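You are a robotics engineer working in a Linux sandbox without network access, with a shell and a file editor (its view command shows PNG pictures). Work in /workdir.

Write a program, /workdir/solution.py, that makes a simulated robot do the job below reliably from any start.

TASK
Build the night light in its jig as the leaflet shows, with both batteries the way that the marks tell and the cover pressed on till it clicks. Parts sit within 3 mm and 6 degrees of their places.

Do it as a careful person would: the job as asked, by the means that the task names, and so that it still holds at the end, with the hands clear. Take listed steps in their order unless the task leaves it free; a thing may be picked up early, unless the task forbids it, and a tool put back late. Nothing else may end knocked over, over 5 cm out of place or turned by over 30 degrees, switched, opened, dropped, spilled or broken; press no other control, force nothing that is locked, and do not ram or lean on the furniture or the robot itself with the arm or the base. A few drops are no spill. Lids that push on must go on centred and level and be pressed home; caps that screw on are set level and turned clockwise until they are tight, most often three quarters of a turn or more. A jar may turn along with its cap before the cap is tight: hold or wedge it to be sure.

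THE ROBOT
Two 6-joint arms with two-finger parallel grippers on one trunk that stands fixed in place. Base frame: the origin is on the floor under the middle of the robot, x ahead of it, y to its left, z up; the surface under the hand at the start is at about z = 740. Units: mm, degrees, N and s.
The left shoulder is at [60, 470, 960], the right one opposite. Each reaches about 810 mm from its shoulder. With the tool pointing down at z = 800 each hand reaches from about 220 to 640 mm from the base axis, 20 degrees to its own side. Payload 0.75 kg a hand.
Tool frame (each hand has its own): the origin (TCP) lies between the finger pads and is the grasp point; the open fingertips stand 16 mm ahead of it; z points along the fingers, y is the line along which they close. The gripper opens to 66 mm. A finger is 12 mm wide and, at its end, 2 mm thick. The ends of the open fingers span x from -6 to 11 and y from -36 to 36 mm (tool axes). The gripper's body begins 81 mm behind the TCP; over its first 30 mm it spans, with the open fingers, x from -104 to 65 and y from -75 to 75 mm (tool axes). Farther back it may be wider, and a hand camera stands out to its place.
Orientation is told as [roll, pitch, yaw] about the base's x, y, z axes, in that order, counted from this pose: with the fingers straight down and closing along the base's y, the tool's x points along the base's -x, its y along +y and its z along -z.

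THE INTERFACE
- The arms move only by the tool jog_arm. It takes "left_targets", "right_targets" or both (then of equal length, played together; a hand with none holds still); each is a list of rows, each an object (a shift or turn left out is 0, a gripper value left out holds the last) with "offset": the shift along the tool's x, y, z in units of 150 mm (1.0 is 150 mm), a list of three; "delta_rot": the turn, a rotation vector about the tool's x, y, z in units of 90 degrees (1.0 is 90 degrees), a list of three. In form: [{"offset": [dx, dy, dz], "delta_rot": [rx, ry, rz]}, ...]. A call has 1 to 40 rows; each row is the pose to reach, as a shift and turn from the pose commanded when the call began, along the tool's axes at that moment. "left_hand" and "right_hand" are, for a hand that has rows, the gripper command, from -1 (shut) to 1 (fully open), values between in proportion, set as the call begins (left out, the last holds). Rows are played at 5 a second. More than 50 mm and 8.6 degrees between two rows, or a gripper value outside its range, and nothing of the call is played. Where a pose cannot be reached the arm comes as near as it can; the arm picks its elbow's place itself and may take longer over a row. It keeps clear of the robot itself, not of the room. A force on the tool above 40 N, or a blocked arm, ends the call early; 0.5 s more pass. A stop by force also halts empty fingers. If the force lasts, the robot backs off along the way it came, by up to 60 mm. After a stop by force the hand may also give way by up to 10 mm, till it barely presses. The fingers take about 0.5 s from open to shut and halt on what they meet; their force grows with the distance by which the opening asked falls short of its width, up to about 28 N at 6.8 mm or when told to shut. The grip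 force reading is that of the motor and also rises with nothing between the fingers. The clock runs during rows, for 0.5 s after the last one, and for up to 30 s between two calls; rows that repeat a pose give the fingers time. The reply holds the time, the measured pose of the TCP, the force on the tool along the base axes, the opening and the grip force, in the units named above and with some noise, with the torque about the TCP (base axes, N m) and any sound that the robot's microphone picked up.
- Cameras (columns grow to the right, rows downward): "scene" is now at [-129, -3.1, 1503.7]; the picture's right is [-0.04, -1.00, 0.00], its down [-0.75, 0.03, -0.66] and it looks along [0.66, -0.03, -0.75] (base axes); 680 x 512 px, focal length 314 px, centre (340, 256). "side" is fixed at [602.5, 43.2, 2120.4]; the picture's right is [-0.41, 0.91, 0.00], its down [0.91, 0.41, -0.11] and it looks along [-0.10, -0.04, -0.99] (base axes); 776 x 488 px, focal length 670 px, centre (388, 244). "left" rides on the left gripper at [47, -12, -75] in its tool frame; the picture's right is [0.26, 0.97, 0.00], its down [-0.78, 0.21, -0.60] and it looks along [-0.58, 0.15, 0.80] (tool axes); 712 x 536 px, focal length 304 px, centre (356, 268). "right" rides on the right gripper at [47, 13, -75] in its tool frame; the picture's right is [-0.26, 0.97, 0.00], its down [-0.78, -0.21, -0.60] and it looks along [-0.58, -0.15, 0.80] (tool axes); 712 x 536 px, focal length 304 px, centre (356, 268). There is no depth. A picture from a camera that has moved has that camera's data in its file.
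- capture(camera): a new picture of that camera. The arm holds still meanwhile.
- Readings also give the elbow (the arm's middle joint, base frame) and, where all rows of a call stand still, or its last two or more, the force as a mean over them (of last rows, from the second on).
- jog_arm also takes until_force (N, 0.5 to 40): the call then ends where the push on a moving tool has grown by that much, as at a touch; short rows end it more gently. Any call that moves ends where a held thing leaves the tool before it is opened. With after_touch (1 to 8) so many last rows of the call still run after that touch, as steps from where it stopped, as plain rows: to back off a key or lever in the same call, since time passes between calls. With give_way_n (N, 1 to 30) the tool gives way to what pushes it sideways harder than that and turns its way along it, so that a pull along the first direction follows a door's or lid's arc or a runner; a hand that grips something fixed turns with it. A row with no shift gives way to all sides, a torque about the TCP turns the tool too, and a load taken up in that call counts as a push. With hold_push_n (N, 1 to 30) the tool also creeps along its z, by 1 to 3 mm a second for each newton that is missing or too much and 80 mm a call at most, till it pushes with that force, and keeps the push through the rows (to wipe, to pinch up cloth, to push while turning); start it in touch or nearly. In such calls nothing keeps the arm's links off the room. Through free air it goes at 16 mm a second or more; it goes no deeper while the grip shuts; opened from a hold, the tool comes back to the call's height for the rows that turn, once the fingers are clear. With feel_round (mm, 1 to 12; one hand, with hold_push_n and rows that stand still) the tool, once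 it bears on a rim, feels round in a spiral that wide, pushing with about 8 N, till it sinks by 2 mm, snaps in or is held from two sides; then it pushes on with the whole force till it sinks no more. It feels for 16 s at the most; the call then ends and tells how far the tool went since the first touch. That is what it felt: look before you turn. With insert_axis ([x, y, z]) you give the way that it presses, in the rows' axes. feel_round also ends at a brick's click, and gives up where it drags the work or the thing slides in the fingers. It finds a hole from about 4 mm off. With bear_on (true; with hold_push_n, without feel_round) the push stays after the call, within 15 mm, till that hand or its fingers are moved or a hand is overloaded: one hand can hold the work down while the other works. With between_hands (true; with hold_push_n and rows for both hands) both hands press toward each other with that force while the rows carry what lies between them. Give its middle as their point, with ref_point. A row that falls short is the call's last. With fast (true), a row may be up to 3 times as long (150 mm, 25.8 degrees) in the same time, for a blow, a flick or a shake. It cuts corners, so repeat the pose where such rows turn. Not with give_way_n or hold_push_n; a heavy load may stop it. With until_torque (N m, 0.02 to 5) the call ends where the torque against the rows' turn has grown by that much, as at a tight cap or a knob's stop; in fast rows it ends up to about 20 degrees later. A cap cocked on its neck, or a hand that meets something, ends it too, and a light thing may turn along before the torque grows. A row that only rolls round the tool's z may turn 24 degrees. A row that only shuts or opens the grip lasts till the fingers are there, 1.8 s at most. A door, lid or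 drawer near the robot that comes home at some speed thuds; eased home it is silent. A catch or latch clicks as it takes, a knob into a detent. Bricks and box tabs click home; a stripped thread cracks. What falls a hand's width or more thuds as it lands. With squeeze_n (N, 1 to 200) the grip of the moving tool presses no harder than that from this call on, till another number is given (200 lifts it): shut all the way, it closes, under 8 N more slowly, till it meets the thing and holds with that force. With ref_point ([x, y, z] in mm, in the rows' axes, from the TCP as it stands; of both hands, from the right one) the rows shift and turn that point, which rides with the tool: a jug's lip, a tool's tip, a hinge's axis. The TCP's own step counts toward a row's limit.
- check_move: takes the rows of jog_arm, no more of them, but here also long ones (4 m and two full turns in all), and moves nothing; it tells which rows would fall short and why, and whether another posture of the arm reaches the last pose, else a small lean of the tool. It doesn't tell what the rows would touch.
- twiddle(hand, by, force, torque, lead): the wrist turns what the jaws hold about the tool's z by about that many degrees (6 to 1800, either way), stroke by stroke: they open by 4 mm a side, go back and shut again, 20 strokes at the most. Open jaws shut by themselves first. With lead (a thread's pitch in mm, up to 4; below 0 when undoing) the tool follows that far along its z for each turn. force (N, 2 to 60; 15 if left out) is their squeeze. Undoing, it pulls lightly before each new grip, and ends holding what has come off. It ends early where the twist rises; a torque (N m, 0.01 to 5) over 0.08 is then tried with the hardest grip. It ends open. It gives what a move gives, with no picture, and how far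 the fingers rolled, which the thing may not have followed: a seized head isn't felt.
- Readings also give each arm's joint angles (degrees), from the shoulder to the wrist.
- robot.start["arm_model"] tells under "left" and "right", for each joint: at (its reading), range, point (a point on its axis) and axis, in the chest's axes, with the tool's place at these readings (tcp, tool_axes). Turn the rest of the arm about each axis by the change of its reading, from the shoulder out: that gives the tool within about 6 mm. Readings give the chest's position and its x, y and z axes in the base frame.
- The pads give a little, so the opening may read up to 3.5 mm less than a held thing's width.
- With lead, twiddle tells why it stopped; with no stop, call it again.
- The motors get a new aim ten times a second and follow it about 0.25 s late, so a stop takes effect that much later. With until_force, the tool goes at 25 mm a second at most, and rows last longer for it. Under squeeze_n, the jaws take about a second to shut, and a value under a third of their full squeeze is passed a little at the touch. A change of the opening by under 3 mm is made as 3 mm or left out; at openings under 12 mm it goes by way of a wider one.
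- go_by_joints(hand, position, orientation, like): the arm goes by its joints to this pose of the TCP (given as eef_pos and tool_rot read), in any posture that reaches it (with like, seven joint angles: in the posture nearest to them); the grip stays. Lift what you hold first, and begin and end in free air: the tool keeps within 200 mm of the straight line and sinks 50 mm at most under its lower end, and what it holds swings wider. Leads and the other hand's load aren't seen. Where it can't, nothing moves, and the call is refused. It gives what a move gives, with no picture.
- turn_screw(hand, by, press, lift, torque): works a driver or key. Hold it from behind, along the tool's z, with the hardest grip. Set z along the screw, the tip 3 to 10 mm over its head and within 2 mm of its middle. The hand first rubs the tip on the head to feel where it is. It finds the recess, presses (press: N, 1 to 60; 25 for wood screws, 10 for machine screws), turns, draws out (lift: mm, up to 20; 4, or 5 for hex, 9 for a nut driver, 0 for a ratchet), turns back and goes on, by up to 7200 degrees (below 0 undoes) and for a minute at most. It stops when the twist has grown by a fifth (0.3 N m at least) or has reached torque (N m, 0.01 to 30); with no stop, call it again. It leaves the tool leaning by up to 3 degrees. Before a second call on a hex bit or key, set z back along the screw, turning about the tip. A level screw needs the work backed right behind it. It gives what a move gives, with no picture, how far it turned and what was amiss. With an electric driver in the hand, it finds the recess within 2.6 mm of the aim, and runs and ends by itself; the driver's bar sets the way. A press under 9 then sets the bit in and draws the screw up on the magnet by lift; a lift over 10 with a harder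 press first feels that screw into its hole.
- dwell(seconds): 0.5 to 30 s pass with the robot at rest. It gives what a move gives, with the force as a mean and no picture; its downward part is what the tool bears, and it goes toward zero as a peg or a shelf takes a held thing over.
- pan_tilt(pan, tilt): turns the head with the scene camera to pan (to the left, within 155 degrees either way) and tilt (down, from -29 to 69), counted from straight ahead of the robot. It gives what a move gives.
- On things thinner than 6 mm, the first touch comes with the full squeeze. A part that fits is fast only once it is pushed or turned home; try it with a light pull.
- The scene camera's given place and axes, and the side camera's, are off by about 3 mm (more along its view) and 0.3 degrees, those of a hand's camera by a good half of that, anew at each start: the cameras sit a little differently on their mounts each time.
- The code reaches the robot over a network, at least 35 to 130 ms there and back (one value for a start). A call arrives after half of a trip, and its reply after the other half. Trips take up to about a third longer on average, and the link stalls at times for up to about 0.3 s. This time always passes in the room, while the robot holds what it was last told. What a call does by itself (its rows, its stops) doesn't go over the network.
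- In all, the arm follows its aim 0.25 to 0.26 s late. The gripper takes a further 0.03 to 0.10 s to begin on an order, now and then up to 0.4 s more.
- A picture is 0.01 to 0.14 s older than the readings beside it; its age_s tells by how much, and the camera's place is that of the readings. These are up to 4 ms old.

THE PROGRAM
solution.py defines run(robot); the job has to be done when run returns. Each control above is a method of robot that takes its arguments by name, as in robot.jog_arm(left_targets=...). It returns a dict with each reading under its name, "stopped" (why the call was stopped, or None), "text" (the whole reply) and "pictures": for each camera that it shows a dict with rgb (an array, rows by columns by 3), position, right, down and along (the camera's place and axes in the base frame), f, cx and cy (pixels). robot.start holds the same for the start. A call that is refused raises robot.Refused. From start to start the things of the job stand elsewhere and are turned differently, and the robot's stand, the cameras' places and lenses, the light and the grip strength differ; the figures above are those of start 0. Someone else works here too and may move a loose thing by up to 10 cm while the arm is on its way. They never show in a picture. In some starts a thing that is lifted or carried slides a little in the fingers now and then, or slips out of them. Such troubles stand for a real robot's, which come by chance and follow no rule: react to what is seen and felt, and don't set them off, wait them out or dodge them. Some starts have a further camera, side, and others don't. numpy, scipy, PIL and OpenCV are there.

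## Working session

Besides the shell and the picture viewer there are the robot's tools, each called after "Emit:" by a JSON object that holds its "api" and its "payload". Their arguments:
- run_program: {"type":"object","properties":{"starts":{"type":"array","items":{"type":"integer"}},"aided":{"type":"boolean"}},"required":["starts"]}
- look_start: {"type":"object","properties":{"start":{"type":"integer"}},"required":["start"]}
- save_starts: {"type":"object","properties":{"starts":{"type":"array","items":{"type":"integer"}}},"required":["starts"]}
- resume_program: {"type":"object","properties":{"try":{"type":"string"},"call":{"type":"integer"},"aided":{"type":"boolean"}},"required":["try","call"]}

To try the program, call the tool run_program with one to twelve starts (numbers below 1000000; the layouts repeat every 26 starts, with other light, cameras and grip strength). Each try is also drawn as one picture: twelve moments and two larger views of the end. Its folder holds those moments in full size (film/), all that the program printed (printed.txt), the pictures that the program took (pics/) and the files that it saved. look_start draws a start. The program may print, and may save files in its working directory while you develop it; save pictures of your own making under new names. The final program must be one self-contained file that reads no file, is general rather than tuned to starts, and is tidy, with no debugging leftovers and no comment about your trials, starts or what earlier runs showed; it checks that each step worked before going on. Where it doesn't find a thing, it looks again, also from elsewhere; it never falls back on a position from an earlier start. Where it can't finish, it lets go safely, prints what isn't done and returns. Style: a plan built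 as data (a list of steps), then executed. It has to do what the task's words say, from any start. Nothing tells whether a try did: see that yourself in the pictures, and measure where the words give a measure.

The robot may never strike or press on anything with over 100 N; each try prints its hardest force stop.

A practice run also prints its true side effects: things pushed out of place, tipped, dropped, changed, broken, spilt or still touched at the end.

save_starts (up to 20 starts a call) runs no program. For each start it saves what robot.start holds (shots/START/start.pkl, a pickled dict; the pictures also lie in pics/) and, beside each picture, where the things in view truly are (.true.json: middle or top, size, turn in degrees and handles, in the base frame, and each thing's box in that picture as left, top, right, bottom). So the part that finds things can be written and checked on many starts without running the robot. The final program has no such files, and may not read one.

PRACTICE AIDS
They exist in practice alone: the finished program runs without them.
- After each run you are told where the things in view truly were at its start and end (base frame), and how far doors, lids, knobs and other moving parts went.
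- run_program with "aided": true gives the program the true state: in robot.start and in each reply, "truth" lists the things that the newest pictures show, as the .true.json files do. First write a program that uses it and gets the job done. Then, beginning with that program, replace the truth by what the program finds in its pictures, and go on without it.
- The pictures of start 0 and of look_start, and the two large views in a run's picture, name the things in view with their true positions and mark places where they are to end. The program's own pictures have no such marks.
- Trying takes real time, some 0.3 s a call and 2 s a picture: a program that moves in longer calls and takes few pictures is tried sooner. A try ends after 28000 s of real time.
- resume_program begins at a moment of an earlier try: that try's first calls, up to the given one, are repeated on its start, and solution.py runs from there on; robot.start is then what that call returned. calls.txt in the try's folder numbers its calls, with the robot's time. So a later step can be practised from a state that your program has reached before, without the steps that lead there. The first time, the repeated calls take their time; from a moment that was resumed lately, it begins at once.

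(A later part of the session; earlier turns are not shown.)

```bash
cd /workdir && cat src/a_geom.py src/b_things.py
```

```text
"""Builds the night light: two batteries, the light bar, the cover and three panes, in the leaflet's order.

The head camera finds the things roughly. The hand cameras then match shape models to the edges that they
see, and one Kalman filter holds the poses of all things together with the errors of both arms. While one
hand sets a part, the other hand's camera watches from the far side.
"""
from collections import Counter
from dataclasses import dataclass
from functools import lru_cache, partial
from itertools import permutations, product
from operator import attrgetter, itemgetter
from types import SimpleNamespace

import cv2
import numpy as np
from scipy.spatial.transform import Rotation

# ---------------------------------------------------------------- geometry (mm, degrees)

X, Y, Z = np.eye(3)


def turn(vector):
    return Rotation.from_rotvec(vector, degrees=True).as_matrix()


def frame(position=(0, 0, 0), axes=np.eye(3)):
    pose = np.eye(4)
    pose[:3, :3], pose[:3, 3] = axes, position
    return pose


def inv(pose):
    return frame(-pose[:3, :3].T @ pose[:3, 3], pose[:3, :3].T)


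def apply(pose, points):
    return np.asarray(points, float) @ pose[:3, :3].T + pose[:3, 3]


def to_twist(pose):
    return np.r_[pose[:3, 3], Rotation.from_matrix(pose[:3, :3]).as_rotvec(degrees=True)]


def from_twist(twist):
    return frame(twist[:3], turn(twist[3:]))


def swing(axis, degrees):
    """Turns about the x, y or z axis (0, 1, 2) for any array of angles."""
    angle = np.radians(degrees)
    pose = np.tile(np.eye(4), np.shape(angle) + (1, 1))
    i, j = (axis + 1) % 3, (axis + 2) % 3
    pose[..., i, i] = pose[..., j, j] = np.cos(angle)
    pose[..., j, i], pose[..., i, j] = np.sin(angle), -np.sin(angle)
    return pose


def placed(x, y, z, yaw=0.0):
    return frame((x, y, z)) @ swing(2, yaw)


def raised(pose, rise):
    return frame(rise * Z) @ pose


def adjoint(pose):
    """Carries a small twist from a frame to the one in which that frame's pose is given."""
    axes = pose[:3, :3]
    return np.block([[axes, np.radians(np.cross(pose[:3, 3], axes.T).T)], [np.zeros((3, 3)), axes]])


def spread(*deviations):
    return np.diag(np.square(deviations, dtype=float))


def unit(vector):
    return vector / np.maximum(np.linalg.norm(vector, axis=-1, keepdims=True), 1e-12)


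def apart(a, b):
    """Distance and angle between two poses."""
    twist = to_twist(inv(a) @ b)
    return np.linalg.norm(twist[:3]), np.linalg.norm(twist[3:])


def heading(pose):
    return np.degrees(np.arctan2(pose[1, 0], pose[0, 0]))


# ---------------------------------------------------------------- shapes

# Colours as shares of the table's white, and how far brightness (as a logarithm) and hue may stray.
PAINTS = {
    "table": ((0.85, 0.85, 0.85), 0.45, 0.045),
    "wood": ((0.82, 0.63, 0.37), 0.45, 0.045),
    "black": ((0.19, 0.19, 0.20), 0.55, 0.05),
    "red": ((0.95, 0.33, 0.26), 0.5, 0.12),
    "white": ((0.95, 0.95, 0.95), 0.4, 0.05),
    "metal": ((0.62, 0.60, 0.60), 0.6, 0.05),
    "brown": ((0.48, 0.32, 0.25), 0.5, 0.045),
    "slot": ((0.10, 0.08, 0.06), 0.6, 0.08),
    "cell": ((0.17, 0.46, 0.28), 0.55, 0.07),
    "led": ((0.98, 0.80, 0.25), 0.35, 0.09),
    "green": ((0.30, 0.56, 0.26), 0.5, 0.06),
    "blue": ((0.22, 0.38, 0.75), 0.5, 0.08),
    "yellow": ((0.95, 0.77, 0.18), 0.45, 0.06),
    "walnut": ((0.42, 0.29, 0.22), 0.3, 0.025),
    "moss": ((0.26, 0.50, 0.33), 0.5, 0.055),
    "glow": ((1.05, 1.02, 0.94), 0.1, 0.013),
    "steel": ((0.67, 0.61, 0.56), 0.16, 0.02),
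    "zinc": ((0.69, 0.67, 0.645), 0.12, 0.022),
    "paper": ((0.95, 0.95, 0.95), 0.14, 0.03),
    "finger": ((0.19, 0.19, 0.19), 0.7, 0.05),
    "unknown": ((0.5, 0.5, 0.5), 1e3, 1e3),
}
PAINT = {name: index for index, name in enumerate(PAINTS)}


class Solid:
    """A convex body between two rings of corners."""

    def __init__(self, low, high, paint, traced=True):
        n = len(low)
        self.corners = np.vstack([low, high]).astype(float)
        self.paint, self.traced = PAINT[paint], traced
        low, high = self.corners[:n], self.corners[n:]
        i, j = np.arange(n), (np.arange(n) + 1) % n
        caps = [np.cross(ring, ring[j]).sum(0) for ring in (low, high)]
        normals = unit(np.vstack([np.cross(high[j] - low, high - low[j]), caps]))
        anchors = np.vstack([(low + low[j] + high + high[j]) / 4, low[0], high[0]])
        self.centre = self.corners.mean(0)
        self.radius = np.linalg.norm(self.corners - self.centre, axis=1).max()
        self.normals = normals * np.sign(np.sum(normals * (anchors - self.centre), 1))[:, None]
        self.offsets = (self.normals @ self.corners.T).max(1)
        self.edges = self.corners[np.vstack([np.c_[i, j], np.c_[i, j] + n, np.c_[i, i + n]])]
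        self.faces = np.vstack([np.c_[i, i * 0 + n], np.c_[i, i * 0 + n + 1], np.c_[(i - 1) % n, i]])

    def cast(self, origin, rays):
        """How far along each unit ray the solid begins."""
        slope = rays @ self.normals.T
        reach = (self.offsets - self.normals @ origin) / np.where(np.abs(slope) < 1e-12, 1e-12, slope)
        enter = np.where(slope < 0, reach, 0).max(1)
        leave = np.where(slope >= 0, reach, np.inf).min(1)
        return np.where(enter < leave, enter, np.inf)

    def outline(self, eye):
        """The edges that may show from the eye: contours and sharp creases."""
        front = (self.normals @ eye > self.offsets)[self.faces]
        sharp = np.sum(self.normals[self.faces[:, 0]] * self.normals[self.faces[:, 1]], 1) < 0.8
        return np.flatnonzero((front[:, 0] != front[:, 1]) | (front.all(1) & sharp))

    def clearance(self, points):
        """A lower bound of each point's distance; below zero inside."""
        return (points @ self.normals.T - self.offsets).max(-1)


def prism(outline, axis, start, end, paint, traced=True):
    rings = [np.insert(np.asarray(outline, float), axis, level, axis=1) for level in (start, end)]
    return Solid(*rings, paint, traced)


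def box(x, y, length, width, bottom, top, paint, traced=True):
    outline = np.array([[-1, -1], [1, -1], [1, 1], [-1, 1]]) * [length / 2, width / 2] + [x, y]
    return prism(outline, 2, bottom, top, paint, traced)


def mark(x, y, length, width, level, paint):
    return box(x, y, length, width, level - 0.02, level + 0.02, paint)


def circle(a, b, radius, corners=12):
    angles = np.arange(corners) * 2 * np.pi / corners
    return np.c_[a + radius * np.cos(angles), b + radius * np.sin(angles)]


def cast(scene, eye, rays):
    """Distance and paint of what each ray meets first in a list of (solids, pose)."""
    depth, paint = np.full(len(rays), np.inf), np.full(len(rays), PAINT["unknown"])
    for solids, pose in scene:
        origin, local = apply(inv(pose), eye), rays @ pose[:3, :3]
        towards = np.array([solid.centre for solid in solids]) - origin
        slack = np.sum(towards ** 2, 1) - np.array([solid.radius for solid in solids]) ** 2
        near = (towards @ local.T > np.sqrt(np.maximum(slack, 0))[:, None]) | (slack <= 0)[:, None]
        for solid, chosen in zip(solids, near):
            chosen = np.flatnonzero(chosen)
            if len(chosen):
                distance = solid.cast(origin, local[chosen])
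                first = distance < depth[chosen]
                depth[chosen[first]], paint[chosen[first]] = distance[first], solid.paint
    return depth, paint


# ---------------------------------------------------------------- the things of the job
# Each has x along its length, -y to its front and z up from its underside (a battery: from its axis).

TABLE_TOP = 740.0
WORK_AREA = (250, 900, -520, 560)


@dataclass
class Kind:
    solids: list            # what the cameras see
    hull: list              # what the arms keep clear of
    signs: tuple = ()       # for the search: (paint, whether it is there, points)
    yaws: tuple = ()        # the turns that the search tries
    pitch: float = 8.0      # the search's grid
    blur: float = 0.0       # detail finer than this is averaged for the search
    level: float = 0.0      # its usual height over the table
    holds: tuple = ()       # where the fingertips may go: (x, y, z, turn about z, width, cost)
    margins: tuple = ()     # how much wider than that the fingers may open: (mm, cost)
    slants: tuple = ()      # how the hand may be rolled against it for a whole carry: (degrees, cost)
    picks: tuple = ()       # how the hand may be turned against it at a pick: (poses, costs)
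    puts: tuple = ()        # how it may be turned against its seat at a put
    two_ended: bool = True  # whether it is the same when turned end for end
    echoes: tuple = ()      # shifts that lay most of its pattern on itself
    sight: tuple = (0.35, 1, -0.75)  # the way from the right in which the other hand watches it go into its seat
    entry: float = 0.0      # how far over its seat it first meets the guides
    caught: float = 0.0     # how far over its seat the guides surely have it
    astray: float = 3.5     # how far beside its seat they surely don't
    headroom: float = 0.0   # the rise that frees it from its seat, and the open fingers from it
    standoff: float = 0.0   # how far behind its seat it arrives, to be clear of its neighbour
    touches: tuple = ()     # like holds: where the fingertips may press it home or stand it upright
    tilts: tuple = ()       # like picks: how the hand may be turned for that
    forces: tuple = ()      # the forces to press it home with, through the grip and then with the fingertips


def grid(xs, ys, z):
    return np.array(list(product(xs, ys, [z])), float)


def around(length, width, z):
    """Points on the four sides of a rectangle."""
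    shares = np.linspace(-0.4, 0.4, 4)
    return np.vstack([grid(shares * length, (-width / 2, width / 2), z),
                      grid((-length / 2, length / 2), shares * width, z)])


def either_way(angles):
    return [(0, 0.0)] + [(sign * angle, cost) for angle, cost in angles for sign in (-1, 1)]


def stances(rolls=(), ends=((0, 0.0),), pivot=0.0, edge=0.0):
    """Turns end for end, and rolls about the length at the height pivot, each as (degrees, cost).

    They lift the part so that a point which lies edge to its side does not sink.
    """
    poses, costs = [], []
    for (end, end_cost), (roll, roll_cost) in product(ends, either_way(rolls)):
        poses.append(placed(0, 0, pivot + edge * np.sin(np.radians(abs(roll))), end) @ swing(0, roll) @ frame(-pivot * Z))
        costs.append(end_cost + roll_cost)
    return np.array(poses), np.array(costs)


def jig_kind():
    rim = [box(0, side * 36.73, 209.5, 16.25, 0, 12, "wood") for side in (-1, 1)]
    rim += [box(side * 95.13, 0, 19.25, 57.2, 0, 12, "wood") for side in (-1, 1)]
    chassis = [box(0, 0, 157, 43, 4, 18, "black")]
    chassis += [prism(circle(x, 0, radius), 2, 18, top, "black")
                for x in (-68, 68) for radius, top in ((5, 33), (1.9, 41.5))]
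    chassis += [box(x, 0, 5.5, 13, 18, 29, "unknown", False) for x in (-57.8, 0, 57.8)]
    chassis += [box(x, y, 6, 3, 18, 25, "black", False) for x in (-48, -10, 10, 48) for y in (-8.8, 8.8)]
    signs = (("black", True, grid(np.linspace(-72, 72, 8), (-19, 19), 15)),
             ("wood", True, around(190, 74, 12)), ("wood", False, around(236, 116, 6)))
    return Kind(rim + [box(0, 0, 171, 57.2, 4, 12, "black")] + chassis,
                [box(0, 0, 210, 90, 0, 12, "wood")] + chassis, signs, FACING_ROBOT, 5)


def tray_kind():
    board = [box(0, 0, 199.5, 229.4, 0, 8, "wood")]
    fittings = [box(x, 0, 8, 40, 8, 16, "wood", False) for x in (-40, 40)]
    fittings += [box(x, y, 6, 4, 8, 13, "wood", False) for x in (-63, -26, 26, 63) for y in (-84, -65)]
    signs = (("wood", True, around(180, 210, 8)), ("wood", False, around(222, 254, 4)))
    return Kind(board + fittings, board + fittings, signs, FACING_ROBOT, 6)


def rack_kind():
    board = [box(0, 0, 140, 179.5, 0, 17.7, "wood")]
    front, side = range(-50, 51, 25), range(-70, 71, 35)
    signs = (("wood", True, np.vstack([grid((-64, 64), side, 18), grid(front, (-90,), 5), grid(front, (-90,), 11)])),
             ("wood", False, np.vstack([grid((-85, 85), side, 6), grid(front, (-92, -96), 0)])),
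             ("black", False, grid((-40, 0, 40), (-40, 0, 40), 18)))
    return Kind(board, board, signs, FACING_ROBOT, 6)


def leaflet_kind():
    def on_sheet(points):
        return np.array([(u, 0.446 * v, 0.895 * v) for u, v in points])
    stand = [prism([(-4, 0), (130, 270), (140, 270), (196, 0)], 0, -213, 213, "unknown", False)]
    ink = [(-170, 234), (-135, 222), (-100, 210), (-20, 222), (25, 208), (135, 210), (-150, 148), (-115, 138),
           (0, 120), (0, 152), (135, 120), (135, 148), (-133, 32), (-133, 62), (-15, 44), (18, 30), (3, 75),
           (85, 48), (135, 48), (185, 48)]
    blank = [(u, v) for u in (-186, -82, -50, 52, 88, 184) for v in (118, 150)]
    blank += [(u, v) for u in (-180, -90, -50, 52) for v in (30, 60)] + [(u, 290) for u in (20, 100, 180)]
    return Kind(stand, stand, (("paper", False, on_sheet(ink)), ("paper", True, on_sheet(blank))), FACING_ROBOT)


def battery_kind():
    solids = [prism(circle(0, 0, 7, 24), 0, -25, 9, "cell"), prism(circle(0, 0, 7, 24), 0, 9, 24, "white"),
              prism(circle(0, 0, 6.4), 0, -25.02, -24.98, "unknown", False)]
    signs = (("moss", True, grid(np.linspace(-21, 5, 7), (-2, 2), 3)),
             ("moss", False, np.vstack([grid((-18, -8, 2), (-13, 13), 0), grid((-33, 17), (-3, 3), 0)])))
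    holds = [(x, 0, z, 0, 14, (x / 9) ** 2 + cost) for x in range(-16, 17, 4) for z, cost in ((-4.8, 0), (-3, 1.5))]
    holds += [(0, y, z, 90, 50, 3 + abs(y) / 4 + cost) for y in (-3, 0, 3) for z, cost in ((-4.8, 0), (-3, 0.5))]
    rolls = ((6, 0.3), (12, 1.0), (18, 3), (25, 8), (33, 14))
    return Kind(solids, [prism(circle(0, 0, 7.1, 16), 0, -25, 25, "cell")], signs, tuple(range(0, 360, 10)), 2.5,
                level=7, holds=holds, margins=((11, 0), (6, 1.5)), picks=stances(rolls, edge=2),
                puts=stances(rolls, edge=7), two_ended=False, entry=11, caught=8, headroom=30,
                touches=[(x, 0, 6.5, 0, 5, (x / 6) ** 2) for x in (-8, -4, 0, 4, 8)], tilts=stances(rolls, edge=2),
                forces=((6, 11), (8, 14, 22, 30)))


def bar_kind():
    body = [box(0, 0, 152, 36, 0, 7, "metal")]
    face = [mark(0, 0, 112.5, 32.2, 7, "white")]
    face += [mark((i - 3.5) * 13.72 - 0.4, j * 10.88, 8.1, 5.4, 7.03, "led") for i in range(8) for j in (-1, 0, 1)]
    face += [prism(circle(x, 0, 2.8), 2, 6.98, 7.02, "unknown") for x in (-68, 68)]
    signs = (("glow", True, grid(np.linspace(-46, 46, 7), (-7, 7), 7)), ("steel", True, grid((-66, 66), (-9, 0, 9), 7)),
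             ("glow", False, around(134, 50, 7)))
    holds = [(x, 0, z, 0, 36, (x / 32) ** 2 + cost) for x in range(-56, 57, 8) for z, cost in ((-2, 0), (1.5, 0.5))]
    return Kind(body + face, body, signs, tuple(range(-180, 0, 6)), 4, blur=3.5, level=14, holds=holds,
                margins=((11, 0), (6, 1)), slants=((3, 1), (6, 5), (10, 12)), picks=stances(),
                puts=stances(((2, 2), (4, 9)), ((0, 0), (180, 3)), edge=18), echoes=(13.72 * X, 10.88 * Y),
                entry=9, caught=4, headroom=28)


def upturned_bar_kind():
    """The light bar as a fall may leave it. It is held by one end, and put on the other so that it tips onto its back."""
    body = [box(0, 0, 152, 36, 0, 7, "zinc")]
    holes = [prism(circle(x, 0, 2.8), 2, 6.98, 7.02, "unknown") for x in (-68, 68)]
    signs = (("zinc", True, grid(np.linspace(-66, 66, 9), (-9, 0, 9), 7)), ("zinc", False, around(184, 64, 4)))
    holds = [(x, 0, z, 0, 36, cost) for x in (-56, -44, 44, 56) for z, cost in ((-2, 0), (1.5, 0.5))]
    tips = [(placed(0, 0, 0, end) @ frame(-76 * X) @ swing(1, -slope) @ frame((76, 0, 7)) @ swing(0, 180), slope / 5)
            for end, slope in product((0, 180), (40, 50, 60, 70))]
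    return Kind(body + holes, body, signs, tuple(range(-180, 0, 6)), 4, holds=holds, margins=((11, 0), (6, 1)),
                picks=stances(), puts=tuple(map(np.array, zip(*tips))), headroom=28)


def cover_kind():
    body = [box(0, 0, 170, 56, 0, 42.4, "brown")]
    slots = [mark(0, y, 91.7, 4, 42.4, "slot") for y in (-12, 0, 12)]
    signs = (("walnut", True, np.vstack([grid(np.linspace(-78, 78, 5), (-21, 21), z) for z in (4, 39)])),
             ("walnut", False, np.vstack([around(236, 130, 22), around(210, 104, 22)])))
    holds = [(x, 0, z, 0, 56, (x / 36) ** 2 + cost) for x in range(-72, 73, 12) for z, cost in ((20, 0), (27, 0.7), (34, 3))]
    touches = [(x, 0, 42.4, yaw, 12 / np.cos(np.radians(yaw)) - 1, (x / 15) ** 2 + cost)
               for x in range(-30, 31, 10) for yaw, cost in either_way(((22, 0.5), (45, 1.5)))]
    return Kind(body + slots, body, signs, tuple(range(0, 180, 6)), 6, level=3, holds=holds, margins=((10, 0),),
                slants=((4, 1.5), (8, 6), (13, 12), (18, 20), (23, 32)), picks=stances(),
                puts=stances(((2, 2), (4, 9)), ((0, 0), (180, 0)), edge=28), echoes=(12 * Y,),
                entry=4.2, caught=3.2, headroom=48, touches=touches, tilts=stances(),
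                forces=((10, 17, 24, 30), (16, 24, 30, 30)))


def pane_kind(top_edge, paint):
    """A pane from its upper outline, counted from the shoulders over its tab."""
    top_edge = np.array(top_edge, float) + [0, TAB_DEPTH]
    solids = [prism(np.vstack([[[60, TAB_DEPTH], [-60, TAB_DEPTH]], top_edge]), 1, -1.5, 1.5, paint),
              prism([(-45, 0), (45, 0), (45, TAB_DEPTH), (-45, TAB_DEPTH)], 1, -1.5, 1.5, paint)]
    holds = [(x, 0, np.interp(x, *top_edge.T) - depth, 0, 3, (x / 30) ** 2 + (40 - depth) / 25)
             for x in range(-50, 51, 10) for depth in (16, 24, 32, 40) if np.interp(x, *top_edge.T) - depth > 22]
    crest = top_edge[:, 1].max() - 14
    return Kind(solids, solids, holds=holds, margins=((17, 0),), picks=stances(((2, 0.5), (4, 2), (6, 8)), pivot=6),
                puts=stances(((2, 2), (4, 8))), two_ended=False, sight=(1, 1, -0.8),
                entry=TAB_DEPTH, caught=7, astray=6, headroom=50, standoff=10,
                touches=[(x, 0, crest, 0, 34, (x / 10) ** 2) for x in (-12, -6, 0, 6, 12)],
                tilts=stances(((4, 0.5), (8, 2), (12, 5)), pivot=crest))


FACING_ROBOT = tuple(range(-126, -53, 3))
TAB_DEPTH = 12.0
BAYS = (-29, 29)
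MARK_REACH, MARK_SIDE = 17.8, 14.7
BATTERIES = ("first battery", "second battery")
PANES = ("meadow pane", "mountain pane", "sun pane")
FIXTURES = ("jig", "tray", "rack")
RACK_SLOTS = [placed(0, y, 17.7 - TAB_DEPTH) for y in (-65, 0, 65)]
ROOM = [box(600, 0, 1200, 1800, TABLE_TOP - 30, TABLE_TOP, "table", False),
        box(0, 0, 380, 1100, 0, 835, "unknown", False)]


def make_kinds():
    arc = np.radians(np.linspace(180, 0, 25))
    return {"jig": jig_kind(), "tray": tray_kind(), "rack": rack_kind(), "leaflet": leaflet_kind(),
            "light bar": bar_kind(), "upturned light bar": upturned_bar_kind(),
            "cover": cover_kind(), **dict.fromkeys(BATTERIES, battery_kind()),
            "meadow pane": pane_kind([(x, 48.1 - 16.3 * (x / 60) ** 2) for x in range(-60, 61, 12)], "green"),
            "mountain pane": pane_kind([(-60, 42.5), (-14, 81.2), (0, 86.1), (14, 81.2), (60, 42.5)], "blue"),
            "sun pane": pane_kind(np.c_[60 * np.cos(arc), 64.2 + 60 * np.sin(arc)], "yellow")}
```

```bash
cd /workdir && cat src/g_planner.py
```

```text
# ---------------------------------------------------------------- planning

LEANS = np.arange(-72, 73, 6)
BERTH, TIGHT, LEEWAY = 18.0, -0.5, 0.25
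LIFTS = sorted(product([(0, 0)] + list(product((7, 14, 24), (0, 1))), repeat=2),
               key=lambda pair: sum(angle * (1 + 0.3 * fold) for angle, fold in pair))
REST_PLACES = [(x, y, yaw) for x in (340, 400) for y in range(-180, 181, 60) for yaw in range(-90, 90, 30)]
RELAY_COST = 5.0
FREE_SIGHT = unit(np.array([-0.27, 0.0, 1.0]))


@dataclass
class Carry:
    """One pick and put: the tool's pose on the part, the fingers' gap before and in the hold, and the pick's stance.

    The part comes from the pose source and is bound for the pose place on the thing base (None: the table).
    """
    name: str
    cost: float
    side: str
    grip: np.ndarray
    opening: float
    width: float
    stance: np.ndarray
    source: np.ndarray
    base: str = None
    place: np.ndarray = None
    setbacks: int = 0


@dataclass
class Leg:
    """One end of a carry: for each stance and grip the tool's pose and its cost.

    For each grip, the fingers have to miss the obstacles while open to the gap, and the others once shut to the width.
    """
    tools: np.ndarray
    costs: np.ndarray
    gaps: np.ndarray
    widths: np.ndarray
    obstacles: list
    others: list
    leeway: float


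def grips_of(holds, margins=((0, 0),), slants=()):
    """Tool poses in the part's frame, with their openings, widths and costs. Both fingertips reach down to the hold."""
    grips = []
    rolls = [(swing(0, angle), np.sin(np.radians(abs(angle))), cost) for angle, cost in either_way(slants)]
    for lean, flip in product(LEANS, (0, 180)):
        tool = swing(1, lean) @ frame(axes=TOOL_DOWN) @ swing(2, flip) @ frame((-3, 0, -12))
        tool = raised(tool, -apply(tool, [(-2, 0, 16), (8, 0, 16)])[:, 2].min())
        awkward = (lean / 45) ** 2 + max(-tool[2, 0], 0) * 2.5
        for (x, y, z, yaw, width, cost), (roll, sine, slant_cost) in product(holds, rolls):
            pose = placed(x, y, z - sine * width / 2, yaw) @ roll @ tool
            grips += [(pose, width + margin, width, awkward + cost + slant_cost + extra) for margin, extra in margins]
    return [np.array(column) for column in zip(*grips)]


def release_gap(width):
    return np.clip(width + 7, 13, 66)


class Planner:
    """Chooses grips, viewpoints and routes. Postures here are true ones: readings plus their errors."""

    def __init__(self, eyes):
        self.eyes, self.arms, self.belief, self.kinds = eyes, eyes.arms, eyes.belief, eyes.kinds
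        self.grips = {name: grips_of(kind.holds, kind.margins, kind.slants) for name, kind in self.kinds.items() if kind.holds}
        self.gripper, self.shunned = gripper_points(), {side: [] for side in SIDES}
        self.skins = {name: skin(self.kinds[name].hull, 8) for name in self.grips}

    def posture(self, side):
        return self.arms[side].joints + self.belief.local[side]

    def strain(self, side, postures, leeway=0.0):
        return strain(postures - self.belief.local[side], leeway)

    def shun(self, side):
        """Makes postures like an arm's present one dearer, so that a fresh try goes another way."""
        self.shunned[side].append(wrist_of(self.belief.pose(side)))

    def held(self, side):
        return next((name for name in self.eyes.known() if self.belief.parent[name] == f"{side} hand"), None)

    def obstacles(self, without=()):
        names = [name for name in self.eyes.known()
                 if name not in without and name not in (self.held("left"), self.held("right"))]
        return [(ROOM, np.eye(4))] + [(self.kinds[name].hull, self.belief.pose(name)) for name in names]

    def arm_as_obstacle(self, side, posture=None):
        frames, part = links(side, self.posture(side) if posture is None else posture), self.held(side)
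        shapes = [(finger_solids(round(self.arms[side].gap)) + GRIPPER_BODY, frames[6]),
                  ([box(0, 0, 80, 90, -30, FOREARM + 40, "finger")], frames[2])]
        return shapes + ([(self.kinds[part].hull, frames[6] @ self.belief.local[part])] if part else [])

    def clearance(self, side, postures, gap, obstacles, load=None, far=30.0):
        """The least room that the arm, and the points of a load on it, have in each posture, up to far."""
        points, shifts, radii = self.gripper
        if load is not None:
            points, shifts, radii = np.vstack([points, load]), np.vstack([shifts, 0 * load]), np.r_[radii, 0 * load[:, 0]]
        points = points + np.reshape(gap, (-1, 1, 1)) * shifts
        frames = links(side, np.atleast_2d(postures))
        forearm = np.linspace(frames[2][:, :3, 3], frames[3][:, :3, 3], 9, axis=1)
        hand = points @ np.swapaxes(frames[6][:, :3, :3], 1, 2) + frames[6][:, None, :3, 3]
        room = np.full(len(hand), float(far))
        for points, radii in ((hand, radii), (forearm, np.full(9, 48.0))):
            (xs, ys, zs), reach = np.moveaxis(points, -1, 0).copy(), radii.max() + far
            for solids, pose in obstacles:
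                corners = apply(pose, np.vstack([solid.corners for solid in solids]))
                low, high = corners.min(0) - reach, corners.max(0) + reach
                rows, columns = np.nonzero((zs < high[2]) & (zs > low[2]) & (xs < high[0]) & (xs > low[0])
                                           & (ys < high[1]) & (ys > low[1]))
                if len(rows):
                    local = apply(inv(pose), points[rows, columns])
                    np.minimum.at(room, rows, np.min([solid.clearance(local) for solid in solids], 0) - radii[columns])
        return room

    def route(self, side, goal, gap):
        """Postures from here to the goal that keep clear of everything, or None."""
        start, part = self.posture(side), self.held(side)
        load = apply(self.belief.local[part], self.skins[part]) if part else None
        other_arm = self.arm_as_obstacle(OTHER[side])
        obstacles = self.obstacles() + other_arm
        ends = self.clearance(side, [start, goal], gap, obstacles, load)
        if ends[1] < 0 or self.clearance(side, goal, gap, other_arm, load)[0] < BERTH:
            return None
        for lifts in LIFTS:
            tops = [end + angle * np.array([0, -1 - 0.6 * fold, 1.3 * fold, 0, 0.3 * fold, 0])
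                    for end, (angle, fold) in zip((start, goal), lifts)]
            stops = [start, *tops, goal]
            way = np.vstack([between(side, a, b, 24) for a, b in zip(stops, stops[1:]) if np.any(a != b)] or [[goal]])
            tools = tool_at(side, np.vstack([start, way]))
            gone = np.cumsum([sum(apart(a, b) * np.array([1, 2])) for a, b in zip(tools, tools[1:])])
            wanted = np.minimum(BERTH, np.minimum(ends[0] + 0.15 * gone, ends[1] + 0.15 * (gone[-1] - gone)) - 2)
            if np.all(self.clearance(side, way, gap, obstacles, load) >= wanted):
                return way
        return None

    def crowding(self, side, leg, stances, grips, rise):
        """The cost of coming down by rise onto each of these choices of a leg, and of shutting the fingers there."""
        tools, room, least = leg.tools[stances, grips], np.full(len(grips), 60.0), TIGHT - 6 * leg.leeway
        checks = [(lift, leg.gaps, leg.obstacles, 0) for lift in np.unique(np.linspace(0, rise, 3))]
        for lift, gaps, obstacles, slack in checks + [(0, leg.widths, leg.others, 0.5)] * (rise > 0):
            free = np.flatnonzero(room >= least)
            for batch in (free[first:first + 200] for first in range(0, len(free), 200)):
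                postures = joints_for(side, raised(tools[batch], lift))
                found = self.clearance(side, postures, gaps[grips[batch]], obstacles, far=3)
                room[batch] = np.minimum(room[batch], found + slack)
        return np.where(room < least, np.inf, np.maximum(3 - room, 0) ** 2 / 2)

    def leg(self, side, name, pose, stances, grips, gaps, widths, others, own=(), leeway=0.0):
        turns, costs = stances
        tools = pose @ turns[:, None] @ grips
        strains = [[self.strain(side, joints_for(side, raised(row, rise)), leeway) for row in tools]
                   for rise in (0, self.kinds[name].headroom)]
        dislike = sum(5 * np.exp(-np.sum((wrist_of(tools) - wrist)[..., :2] ** 2, -1) / 30 ** 2) for wrist in self.shunned[side])
        return Leg(tools, costs[:, None] + np.maximum(*strains) + dislike, gaps, widths, others + list(own), others, leeway)

    def cheapest(self, side, name, legs, grip_costs, limit=np.inf):
        """The cost, the best grip and a stance for each leg, or None.

        Crowding is slow to reckon and so is added only where it may change the choice.
        """
        checked = [np.zeros(leg.costs.shape, bool) for leg in legs]
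        while True:
            totals = grip_costs + sum(leg.costs.min(0) for leg in legs)
            grips = np.argsort(totals)[:40]
            grips = grips[totals[grips] < limit]
            if not len(grips):
                return None
            stances = [np.argmin(leg.costs[:, grips], 0) for leg in legs]
            waiting = [~done[stance, grips] for done, stance in zip(checked, stances)]
            if not any(wait[0] for wait in waiting):
                return totals[grips[0]], grips[0], [stance[0] for stance in stances]
            for leg, done, stance, wait in zip(legs, checked, stances, waiting):
                chosen = stance[wait], grips[wait]
                leg.costs[chosen] += self.crowding(side, leg, *chosen, self.kinds[name].headroom)
                done[chosen] = True

    def carry(self, name, source, target, limit=np.inf, without=()):
        """The best way for one hand to take a part from one pose to another."""
        kind, (grips, openings, widths, costs) = self.kinds[name], self.grips[name]
        others, best = self.obstacles((name, *without)), None
        for side in SIDES:
            legs = [self.leg(side, name, source, kind.picks, grips, openings, widths, others, [(kind.hull, source)]),
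                    self.leg(side, name, target, kind.puts, grips, release_gap(widths), widths, others)]
            found = self.cheapest(side, name, legs, costs, best.cost if best else limit)
            if found:
                cost, grip, (stance, _) = found
                best = Carry(name, cost, side, grips[grip], openings[grip], widths[grip], kind.picks[0][stance], source)
        return best

    def rests(self, name):
        """Poses on free parts of the table, near the robot."""
        kind, others = self.kinds[name], self.obstacles((name,))[1:]
        for (x, y, yaw), end in product(REST_PLACES, (0,) if kind.two_ended else (0, 180)):
            rest = placed(x, y, TABLE_TOP - kind.hull[0].corners[:, 2].min(), yaw + end)
            points = apply(rest, self.skins[name])
            if points[:, 0].min() > 280 and all(solid.clearance(apply(inv(pose), points)).min() > 30
                                                for solids, pose in others for solid in solids):
                yield rest

    def relay(self, name, target, limit=np.inf):
        """The first of two carries to the target, by way of a place on the table."""
        kind, (grips, openings, widths, costs), others = self.kinds[name], self.grips[name], self.obstacles((name,))
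        source, rests, hopes, best = self.belief.pose(name), list(self.rests(name)), 0, None
        for pose, turns, gaps in ((source, kind.picks, openings), (target, kind.puts, release_gap(widths))):
            cheapest = np.full(len(rests), np.inf)
            for side in SIDES:
                leg = self.leg(side, name, pose, turns, grips, gaps, widths, others)
                totals = costs + leg.costs.min(0)
                usable = np.argsort(totals)[:min(3000, np.isfinite(totals).sum())]
                totals = totals[usable] + np.minimum(self.crowding(side, leg, leg.costs.argmin(0)[usable], usable, 0), 30)
                cheapest = np.minimum(cheapest, [np.min(totals + self.strain(side, joints_for(side, rest @ grips[usable])),
                                                        initial=np.inf) for rest in rests])
            hopes += cheapest
        for hope, rest in sorted(zip(hopes, rests), key=itemgetter(0))[:8]:
            first = self.carry(name, source, rest, limit) if hope < limit else None
            second = first and self.carry(name, rest, target, limit - first.cost)
            if second:
                best, first.place, limit = first, rest, first.cost + second.cost - 1
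        return best

    def first_carry(self, name, target):
        """The carry to make now: to the target, or to a place on the table from which that goes better."""
        direct = self.carry(name, self.belief.pose(name), target)
        limit = (direct.cost if direct else np.inf) - RELAY_COST
        return direct if name in PANES or limit < 3 else self.relay(name, target, limit) or direct

    def clear_off(self, name):
        """The best carry of a part to any free place on the table."""
        best = None
        for rest in self.rests(name):
            if carry := self.carry(name, self.belief.pose(name), rest, best.cost - 0.5 if best else np.inf):
                best, carry.place = carry, rest
        return best

    def in_the_way(self, name, other):
        """Whether a part can't be taken anywhere as things are, but could without the other one."""
        source = self.belief.pose(name)
        return not self.carry(name, source, source) and bool(self.carry(name, source, source, without=(other,)))

    def put(self, carry, target):
        """The cost and the stance with which the part in the hand gets best to a target, or None."""
        name, puts, widths = carry.name, self.kinds[carry.name].puts, np.array([carry.width])
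        leg = self.leg(carry.side, name, target, puts, inv(self.belief.local[name])[None], release_gap(widths), widths,
                       self.obstacles(), leeway=LEEWAY)
        found = self.cheapest(carry.side, name, [leg], np.zeros(1))
        return found and (found[0], puts[0][found[2][0]])

    def nearest_rest(self, carry):
        """A free place on the table for the part in the hand, or else the one that it came from."""
        here = self.belief.pose(carry.name)
        rests = sorted(self.rests(carry.name), key=lambda rest: np.dot(apart(here, rest), [1, 2]))
        offers = [(put[0], rest) for rest in rests[:60] if (put := self.put(carry, rest))]
        return min(offers, key=itemgetter(0))[1] if offers else carry.source

    def touch(self, name, near):
        """A hand, its pose on a seated part and its gap for touching that, or None; the near hand is preferred."""
        kind, offers = self.kinds[name], []
        grips, gaps, _, costs = grips_of(kind.touches)
        for side in SIDES:
            leg = self.leg(side, name, self.belief.pose(name), kind.tilts, grips, gaps, gaps, self.obstacles((name,)))
            if found := self.cheapest(side, name, [leg], costs + 2 * (side != near)):
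                cost, grip, (stance,) = found
                offers.append((cost, side, kind.tilts[0][stance] @ grips[grip], gaps[grip]))
        return min(offers, key=itemgetter(0))[1:] if offers else None

    def viewpoint(self, side, point, towards, distance, obstacles):
        """A posture whose camera looks at a point from about this distance, about in this direction."""
        mount = self.belief.local[f"{side} camera"][:3, 3]
        azimuth, lean, twist, farther = np.array(list(product(
            range(0, 360, 30), range(0, 81, 16), range(0, 360, 20), (1, 1.2, 1.5, 1.9)))).T
        tools = swing(2, azimuth) @ swing(1, lean) @ swing(2, twist) @ frame(axes=TOOL_DOWN)
        sights = tools[:, :3, :3] @ FREE_SIGHT
        tools[:, :3, 3] = point - distance * farther[:, None] * sights - tools[:, :3, :3] @ mount
        postures = joints_for(side, tools)
        costs = 12 * np.sum((sights - unit(towards)) ** 2, 1) + 6 * (farther - 1) + self.strain(side, postures)
        costs += np.abs(postures - self.posture(side)).max(1) / 60
        best = [index for index in np.argsort(costs)[:600] if np.isfinite(costs[index])]
        for first in range(0, len(best), 40):
            batch = postures[best[first:first + 40]]
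            clear = self.clearance(side, batch, 66, obstacles) > BERTH + 6
            if clear.any():
                return batch[np.argmax(clear)]
        return None
```

```bash
cd /workdir && cat src/i_builder.py
```

```text
# ---------------------------------------------------------------- the job

SEATS = {**{name: ("jig", placed(bay, 0, 25)) for name, bay in zip(BATTERIES, BAYS)},
         "light bar": ("jig", placed(0, 0, 33)), "cover": ("jig", placed(0, 0, 13.8)),
         **{name: ("cover", placed(0, y, 42.4 - TAB_DEPTH)) for name, y in zip(PANES, (-12, 0, 12))}}
IN_SEAT = spread(0.5, 0.5, 0.3, 0.3, 0.2, 0.3)
LOOSE_PARTS = ("cover", "light bar") + BATTERIES
HEAD_POSES = ((0, 49), (18, 42), (-18, 42))
JIG_VIEWS = (((0.5, -0.6, -1), 260), ((0.7, -0.2, -0.9), 200), ((0.2, -0.5, -1), 170))
SCAN_SPOTS = ((400, 120), (400, 340), (640, 340), (640, 120))
FEELERS = [(0, 0)] * 3 + [(0, 0.6), (0, -0.6), (0.8, 0), (-0.8, 0), (0, 1.1), (0, -1.1), (0, 0)]
ROUNDS = 20


class Builder:
    """The actions of the plan. Each does what is next for its aim, and returns True once it has checked that."""

    def __init__(self, robot):
        self.arms = Arms(robot)
        self.kinds, self.belief = make_kinds(), Belief(self.arms)
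        self.eyes = Eyes(self.arms, self.belief, self.kinds)
        self.planner = Planner(self.eyes)
        self.hands = Hands(self.planner)
        self.seats, self.reds = dict(SEATS), np.zeros(len(BAYS))
        self.carry, self.last_side, self.clicked, self.touches = None, "left", set(), Counter()

    def carry_out(self, action, *details):
        """Repeats an action till it has worked; gives what went wrong last if it never does."""
        reason = "it would not stay in place"
        for _ in range(ROUNDS):
            try:
                self.steady()
                if action(self, *details):
                    return None
            except Trouble as trouble:
                reason = str(trouble)
                self.planner.shun(self.last_side)
        return reason

    def steady(self):
        """Takes up the arms again after a stop, and notices a part that has left the fingers."""
        for side in SIDES:
            if self.arms[side].aim is None:
                self.arms.relax(side)
        self.eyes.update()
        if self.carry and not self.gripped(self.carry):
            name = self.carry.name
            self.release(None)
            self.belief.loosen(name, loose_doubt(name))

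    # -------------------------------- getting ready

    def make_way(self):
        for side in sorted(SIDES, key=lambda side: -SIDES[side] * self.belief.pose(side)[1, 3]):
            self.arms.go(side, PARKED)
        return all(np.abs(self.arms[side].joints - PARKED).max() < 8 for side in SIDES)

    def survey(self, names):
        """Looks for things with the head camera, from several sides if need be."""
        for pan, tilt in HEAD_POSES:
            if missing := [name for name in names if name not in self.belief.local]:
                self.arms.call("pan_tilt", pan=pan, tilt=tilt)
                self.eyes.survey(missing)

    def take_stock(self):
        self.survey(FIXTURES + ("leaflet",) + LOOSE_PARTS)
        if any(name not in self.belief.local for name in FIXTURES):
            raise Trouble("the jig, the tray or the rack is not in sight")
        found = [name for name in BATTERIES if name in self.belief.local]
        for name, pose in zip(found, sorted(map(self.belief.pose, found), key=lambda pose: -pose[1, 3])):
            self.belief.put(name, pose, loose_doubt(name))
        return True

    def study_jig(self, side):
        """Learns an arm's errors from pictures of its own fingers and of the jig, and reads the marks in the bays."""
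        for gap in (44, 66):
            self.hands.grip(side, gap)
            self.eyes.track(self.eyes.capture(side), side, f"{side} hand")
        sightings = 0
        for towards, distance in JIG_VIEWS:
            if sightings < 2 or np.abs(self.reds).min() < 0.15:
                self.hands.watch(side, apply(self.belief.pose("jig"), 18 * Z), towards * np.array([1, SIDES[side], 1]), distance)
                if self.eyes.look(side, "jig"):
                    sightings += 1
                    self.reds += [self.eyes.redness(side, bay + MARK_REACH) - self.eyes.redness(side, bay - MARK_REACH)
                                  for bay in BAYS]
        self.hands.park(side)
        if sightings < 2 or np.abs(self.reds).min() < 0.15:
            raise Trouble("the jig and its marks could not be made out")
        for name, red in zip(BATTERIES, self.reds):
            self.seats[name] = "jig", SEATS[name][1] @ swing(2, 0 if red > 0 else 180)
        return True

    # -------------------------------- finding a part

    def look_down(self, point, distance, lean=0.3):
        """Takes the camera of a near hand over a point; gives that hand."""
        side = self.last_side if abs(point[1]) < 60 else "left" if point[1] > 0 else "right"
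        outward = unit((point - SHOULDER * [1, SIDES[side], 1]) * [1, 1, 0])
        self.hands.watch(side, point, lean * outward - Z, distance)
        return side

    def inspect(self, name):
        """Looks at a part from close by, and checks that its loose neighbours still lie where they did."""
        if name not in self.belief.local:
            return False
        if name in PANES:
            side = self.look_down(apply(self.belief.pose(name), 45 * Z), 190, 0.9)
            return self.eyes.look(side, "cover", name)
        side = self.look_down(self.belief.pose(name)[:3, 3], 180)
        seen = self.eyes.look(side, name)
        for other in LOOSE_PARTS:
            if other != name and other in self.belief.local and self.belief.parent[other] is None:
                pose = self.belief.pose(other)
                if self.eyes.track(self.eyes.view, side, other) is False and not self.eyes.search(side, other):
                    self.belief.put(other, pose, loose_doubt(other))
        return seen or self.eyes.search(side, name) and self.eyes.look(side, name)

    def guesses(self, name):
        """Puts a missing part at one likely place after another: a pane in its slots, others where the cameras find them."""
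        if name in PANES:
            for base, place in (("rack", self.eyes.slots[name]), self.seats[name]):
                self.belief.put(name, place, IN_SLOT, base)
                yield
            return
        self.eyes.forget(name)
        self.survey((name,))
        yield
        for place in self.eyes.spare_leads[name]:
            self.belief.put(name, place, loose_doubt(name))
            yield
        for sign, (x, y) in product(SIDES.values(), SCAN_SPOTS):
            side = self.look_down(np.array([x, sign * y, TABLE_TOP]), 300)
            self.eyes.look(side)
            self.eyes.search(side, name)
            yield

    def tell_ends(self, name):
        """Has each hand in turn look at a battery, till it is plain which end is the white one."""
        axis, _, _, point = self.belief.pose(name)[:3].T
        for side in sorted(SIDES, key=lambda side: SIDES[side] * point[1]):
            if self.eyes.votes.get(name, 0) < 0.1:
                self.hands.watch(side, point, axis * np.sign(axis @ (point - SHOULDER * [1, SIDES[side], 1])) - 1.5 * Z, 200)
                self.eyes.look(side, name)

    def on_seat(self, name):
        over, beside = self.misfit(name, self.target(*self.seats[name]))
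        return over < self.kinds[name].caught and beside < self.kinds[name].astray

    def locate(self, name):
        """Tells whether a part can be found. If it was set on its seat and isn't seen there at once, a closer look decides."""
        base = self.belief.parent[name] if name in self.belief.local else None
        if base and base == self.seats[name][0]:
            if self.look_both(base, name) and self.on_seat(name):
                return True
            self.belief.put(name, self.seats[name][1], loose_doubt(name) / 2, base)
        if self.inspect(name):
            return True
        self.withdraw()
        return any(self.inspect(name) for _ in self.guesses(name))

    def look_both(self, base, name):
        """Tracks a part and what it is set on, first with the watching hand; tells whether either camera saw it."""
        return any([self.eyes.look(side, base, name) for side in (OTHER[self.last_side], self.last_side)])

    def target(self, base, place):
        return self.belief.pose(base) @ place

    def misfit(self, name, goal):
        """How far the worse end of a part lies over a pose, and how far beside it."""
        ends = np.outer((-1, 1), self.kinds[name].hull[-1].corners[:, 0].max() * X)
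        here, there = apply(self.belief.pose(name), ends), apply(goal, ends)
        offsets = min([here - there, here - there[::-1]][:1 + self.kinds[name].two_ended], key=np.linalg.norm)
        return offsets[:, 2].max(), np.linalg.norm(offsets[:, :2], axis=1).max()

    # -------------------------------- handling a part

    def gripped(self, carry):
        widest = carry.width / (1 - carry.grip[2, 1] ** 2) + 2.5
        return carry.width - min(5, 0.7 * carry.width) < self.arms[carry.side].gap < widest

    def line_up(self, side, node, goal, rises, look):
        """Comes down toward a goal in stages, and looks before each."""
        for rise in rises:
            look()
            self.hands.come(side, node, raised(goal(), rise))
            self.hands.trim(side, node, goal(), 0.7)

    def reach(self, side, name, grip, gap, rises):
        """Brings the fingers down to a pose on a part that lies still, and gives how far over it they stay.

        A pane shows only its edge from there, so its slot is watched.
        """
        hand, planned = f"{side} hand", self.belief.pose(name)

        def goal():
            return self.belief.pose(name) @ grip

        def look():
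            if name in PANES:
                self.eyes.look(side, self.belief.parent[name])
            elif self.eyes.look(side, name) is False or max(apart(planned, self.belief.pose(name))) > 8:
                self.hands.rise(side, 25)
                raise Trouble(f"the {name} is not where it was")

        self.last_side = side
        self.hands.grip(side, gap)
        self.hands.travel(side, self.hands.posture_for(side, hand, raised(goal(), self.kinds[name].headroom)))
        self.line_up(side, hand, goal, rises, look)
        self.hands.come(side, hand, raised(goal(), 0.5), rises[-1] - 1)
        self.hands.sink(side, hand, goal())
        return self.hands.height(hand, goal())

    def pick(self, carry):
        name, side, headroom = carry.name, carry.side, self.kinds[carry.name].headroom
        arrived = self.reach(side, name, carry.stance @ carry.grip, carry.opening, (headroom - 9, headroom - 9, 6)) < 3.2
        if arrived:
            self.hands.grip(side, 0)
        if not (arrived and self.gripped(carry)):
            self.hands.grip(side, carry.opening)
            self.hands.rise(side, headroom)
            self.belief.loosen(name, loose_doubt(name))
            raise Trouble(f"the fingers missed the {name}")
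        self.carry, self.touches[name] = carry, 0
        self.eyes.take_hold(side, name)
        self.lift(carry)

    def lift(self, carry):
        """Draws the part in the hand straight up. If it binds, the arm eases and tries again; if it sticks, it is let go."""
        top = raised(self.belief.pose(carry.name), self.kinds[carry.name].headroom)
        for _ in range(2):
            try:
                return self.hands.rise(carry.side, -self.hands.height(carry.name, top))
            except Trouble:
                self.steady()
                if not self.carry:
                    raise
        self.release(None)
        raise Trouble(f"the {carry.name} sticks")

    def release(self, parent):
        """Opens the fingers and draws them off; the part is then taken to rest on the parent."""
        carry = self.carry
        self.hands.grip(carry.side, release_gap(max(carry.width, self.arms[carry.side].gap)))
        self.eyes.let_go(carry.name, parent)
        self.carry = None
        self.hands.rise(carry.side, self.kinds[carry.name].headroom)

    def bring(self):
        """Carries the part in the hand over its place; gives the stance in which it is to be put there."""
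        name, side, target = self.carry.name, self.carry.side, self.target(self.carry.base, self.carry.place)
        put = self.planner.put(self.carry, target)
        if not put:
            raise Trouble(f"the {name} can't be put down as it is held")
        above, backs = raised(target @ put[1], self.kinds[name].headroom), np.linspace(0, self.kinds[name].standoff, 5)
        postures = np.array([self.hands.posture_for(side, name, above @ frame(back * Y)) for back in backs])
        self.hands.travel(side, postures[np.argmin(self.planner.strain(side, postures, LEEWAY) - backs / 2)])
        self.belief.loosen(name, pad_doubt(self.belief.local[name], SLID) / 4)
        return put[1]

    def lay_down(self):
        name, side, goal = self.carry.name, self.carry.side, self.carry.place @ self.bring()
        self.eyes.look(side, name)
        goal[:2, 3] += np.clip(self.belief.pose(name)[:2, 3] - goal[:2, 3], -12, 12)
        self.hands.come(side, name, raised(goal, 2), 14)
        self.hands.sink(side, name, raised(goal, -8))
        self.release(None)

    def insert(self):
        """Sets the part in the hand lightly on its place, again and again till the guides have it, and lets it go."""
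        name, side, base = self.carry.name, self.carry.side, self.carry.base
        kind, stance, clicks = self.kinds[name], self.bring(), self.arms.clicks

        def goal():
            return self.target(base, self.carry.place) @ stance

        def look():
            if not self.look_both(base, name) and base != "rack":
                self.belief.loosen(name, pad_doubt(self.belief.local[name], SLID))
                raise Trouble(f"the {name} can't be seen in the hand")

        avoid = [shape for rise in (0, kind.headroom) for shape in
                 self.planner.arm_as_obstacle(side, self.hands.posture_for(side, name, raised(goal(), rise)))]
        self.hands.watch(OTHER[side], goal()[:3, 3] + kind.entry * Z, kind.sight * np.array([1, SIDES[side], 1]), 200, avoid)
        if self.misfit(name, goal())[1] > 30:
            stance = self.bring()
        self.line_up(side, name, goal, (kind.headroom - 9, kind.entry + 7), look)
        look()
        for x, y in FEELERS:
            aim = goal() @ frame((x, y, 0))
            self.hands.come(side, name, raised(aim, kind.entry - 3))
            self.hands.sink(side, name, aim)
            if self.arms.clicks > clicks:
                break
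            self.hands.trim(side, name, aim, 0.4)
            self.belief.loosen(f"{side} hand", HAND_PLAY)
            self.belief.loosen(name, pad_doubt(self.belief.local[name], PINCHED) / 2)
            look()
            if self.misfit(name, goal())[0] < kind.caught:
                break
        else:
            raise Trouble(f"the {name} does not go into its place")
        if kind.forces and (self.arms.clicks > clicks or self.arms.push_till_click(side, kind.forces[0])):
            self.clicked.add(name)
        self.release(base)

    def set_aside(self):
        """Gives the part in the hand another place to go to: a pane's slot in the rack, or a free part of the table."""
        carry = self.carry
        if carry.name in PANES:
            carry.base, carry.place = self.seats[carry.name] if carry.base == "rack" else ("rack", self.eyes.slots[carry.name])
        else:
            carry.base, carry.place = None, self.planner.nearest_rest(carry)

    def deliver(self):
        """Puts the part in the hand where it is bound. After a setback it is lifted clear, and after two set aside."""
        carry = self.carry
        try:
            self.insert() if carry.base else self.lay_down()
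        except Trouble:
            self.steady()
            if self.carry:
                over, beside = self.misfit(carry.name, self.target(carry.base, carry.place))
                if beside < 30 and over < self.kinds[carry.name].headroom:
                    self.hands.rise(carry.side, self.kinds[carry.name].headroom - over)
                carry.setbacks += 1
                if carry.setbacks % 2 == 0:
                    self.set_aside()
            raise

    def press(self, name):
        """Presses a part home with the fingertips."""
        self.touches[name] += 1
        if touch := self.planner.touch(name, self.last_side):
            side, grip, gap = touch
            clicks = self.arms.clicks
            self.reach(side, name, grip, gap, (16, 8))
            if self.arms.clicks > clicks or self.arms.push_till_click(side, self.kinds[name].forces[1]):
                self.clicked.add(name)
            self.hands.rise(side, self.kinds[name].headroom)
            self.belief.loosen(name, 4 * LET_GO)

    def leans(self, name):
        """Whether a pane, which has some play in its slot, is out of plumb."""
        base, place = self.seats[name]
        self.belief.put(name, place, IN_SLOT, base)
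        seen = self.eyes.look(OTHER[self.last_side], base, name) or self.inspect(name)
        return seen and apart(place, self.belief.local[name])[1] > 1.5

    def stand_up(self, name):
        """Closes the fingers loosely round the top of a pane, where that should be, and opens them again."""
        base, place = self.seats[name]
        self.belief.put(name, place, IN_SLOT, base)
        self.touches[name] += 1
        if touch := self.planner.touch(name, self.last_side):
            side, grip, gap = touch
            self.reach(side, name, grip, gap, (24, 16, 8))
            for width in (5, gap):
                self.hands.grip(side, width)
            self.hands.rise(side, self.kinds[name].headroom)

    def choose_carry(self, name):
        """The next carry for a part, or for another one that lies in its way."""
        if carry := self.planner.first_carry(name, self.target(*self.seats[name])):
            if carry.place is None:
                carry.base, carry.place = self.seats[name]
            return carry
        for other in LOOSE_PARTS:
            if other in self.belief.local and other not in (name, *self.eyes.fixed) and self.planner.in_the_way(name, other):
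                if carry := self.locate(other) and self.planner.relay(other, self.target(*self.seats[other])):
                    return carry
        self.eyes.forget(name)
        raise Trouble(f"neither hand can take the {name} to its seat")

    def turn_up(self, name):
        """Looks whether a missing part lies on its face, and takes it up to tip it over."""
        upturned = f"upturned {name}"
        if upturned not in self.kinds or not self.locate(upturned):
            raise Trouble(f"the {name} is nowhere to be seen")
        if not (carry := self.planner.clear_off(upturned)):
            raise Trouble(f"neither hand can turn the {name} over")
        self.pick(carry)

    def seat(self, name):
        """Takes a part one stage nearer to its seat. It is there once it has clicked or is seen there."""
        kind, (base, place) = self.kinds[name], self.seats[name]
        if self.carry:
            self.deliver()
            return False
        if name not in self.clicked:
            self.eyes.forget(f"upturned {name}")
            if not self.locate(name):
                self.turn_up(name)
                return False
            if kind.forces and self.on_seat(name) and self.touches[name] < 2:
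                self.press(name)
                return False
            if not self.on_seat(name) or self.misfit(name, self.target(base, place))[0] > (1.5 if kind.forces else 3):
                if name in BATTERIES:
                    self.tell_ends(name)
                self.pick(self.choose_carry(name))
                return False
            if name in PANES and self.touches[name] < 4 and self.leans(name):
                self.stand_up(name)
                return False
        self.belief.put(name, place, IN_SLOT if name in PANES else IN_SEAT, base)
        self.eyes.fixed.add(name)
        return True

    # -------------------------------- ending

    def put_away(self):
        if self.carry:
            if self.carry.base not in (None, "rack"):
                self.set_aside()
            self.deliver()
        return not self.carry

    def let_down(self):
        """Lowers what is still in the hand till something bears it, and lets it go."""
        if self.carry:
            pose = self.belief.pose(self.carry.name)
            self.hands.sink(self.carry.side, self.carry.name, raised(pose, TABLE_TOP - pose[2, 3]))
            self.release(None)
        return True

    def withdraw(self):
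        for side in (OTHER[self.last_side], self.last_side):
            self.hands.park(side)
        return True


PLAN = [("move the arms out of the head camera's view", Builder.make_way),
        ("find the things on the table", Builder.take_stock),
        ("study the jig with the left hand", Builder.study_jig, "left"),
        ("study the jig with the right hand", Builder.study_jig, "right"),
        *[(f"fit the {name}", Builder.seat, name) for name in SEATS],
        ("take the hands clear", Builder.withdraw)]
RETREAT = [Builder.put_away, Builder.let_down, Builder.withdraw]


def run(robot):
    builder = Builder(robot)
    for index, (_, action, *details) in enumerate(PLAN):
        if reason := builder.carry_out(action, *details):
            for last_action in RETREAT:
                builder.carry_out(last_action)
            print(f"Stopped because {reason}. Not done: " + "; ".join(step[0] for step in PLAN[index:]))
            return
    print("The night light is built.")
```

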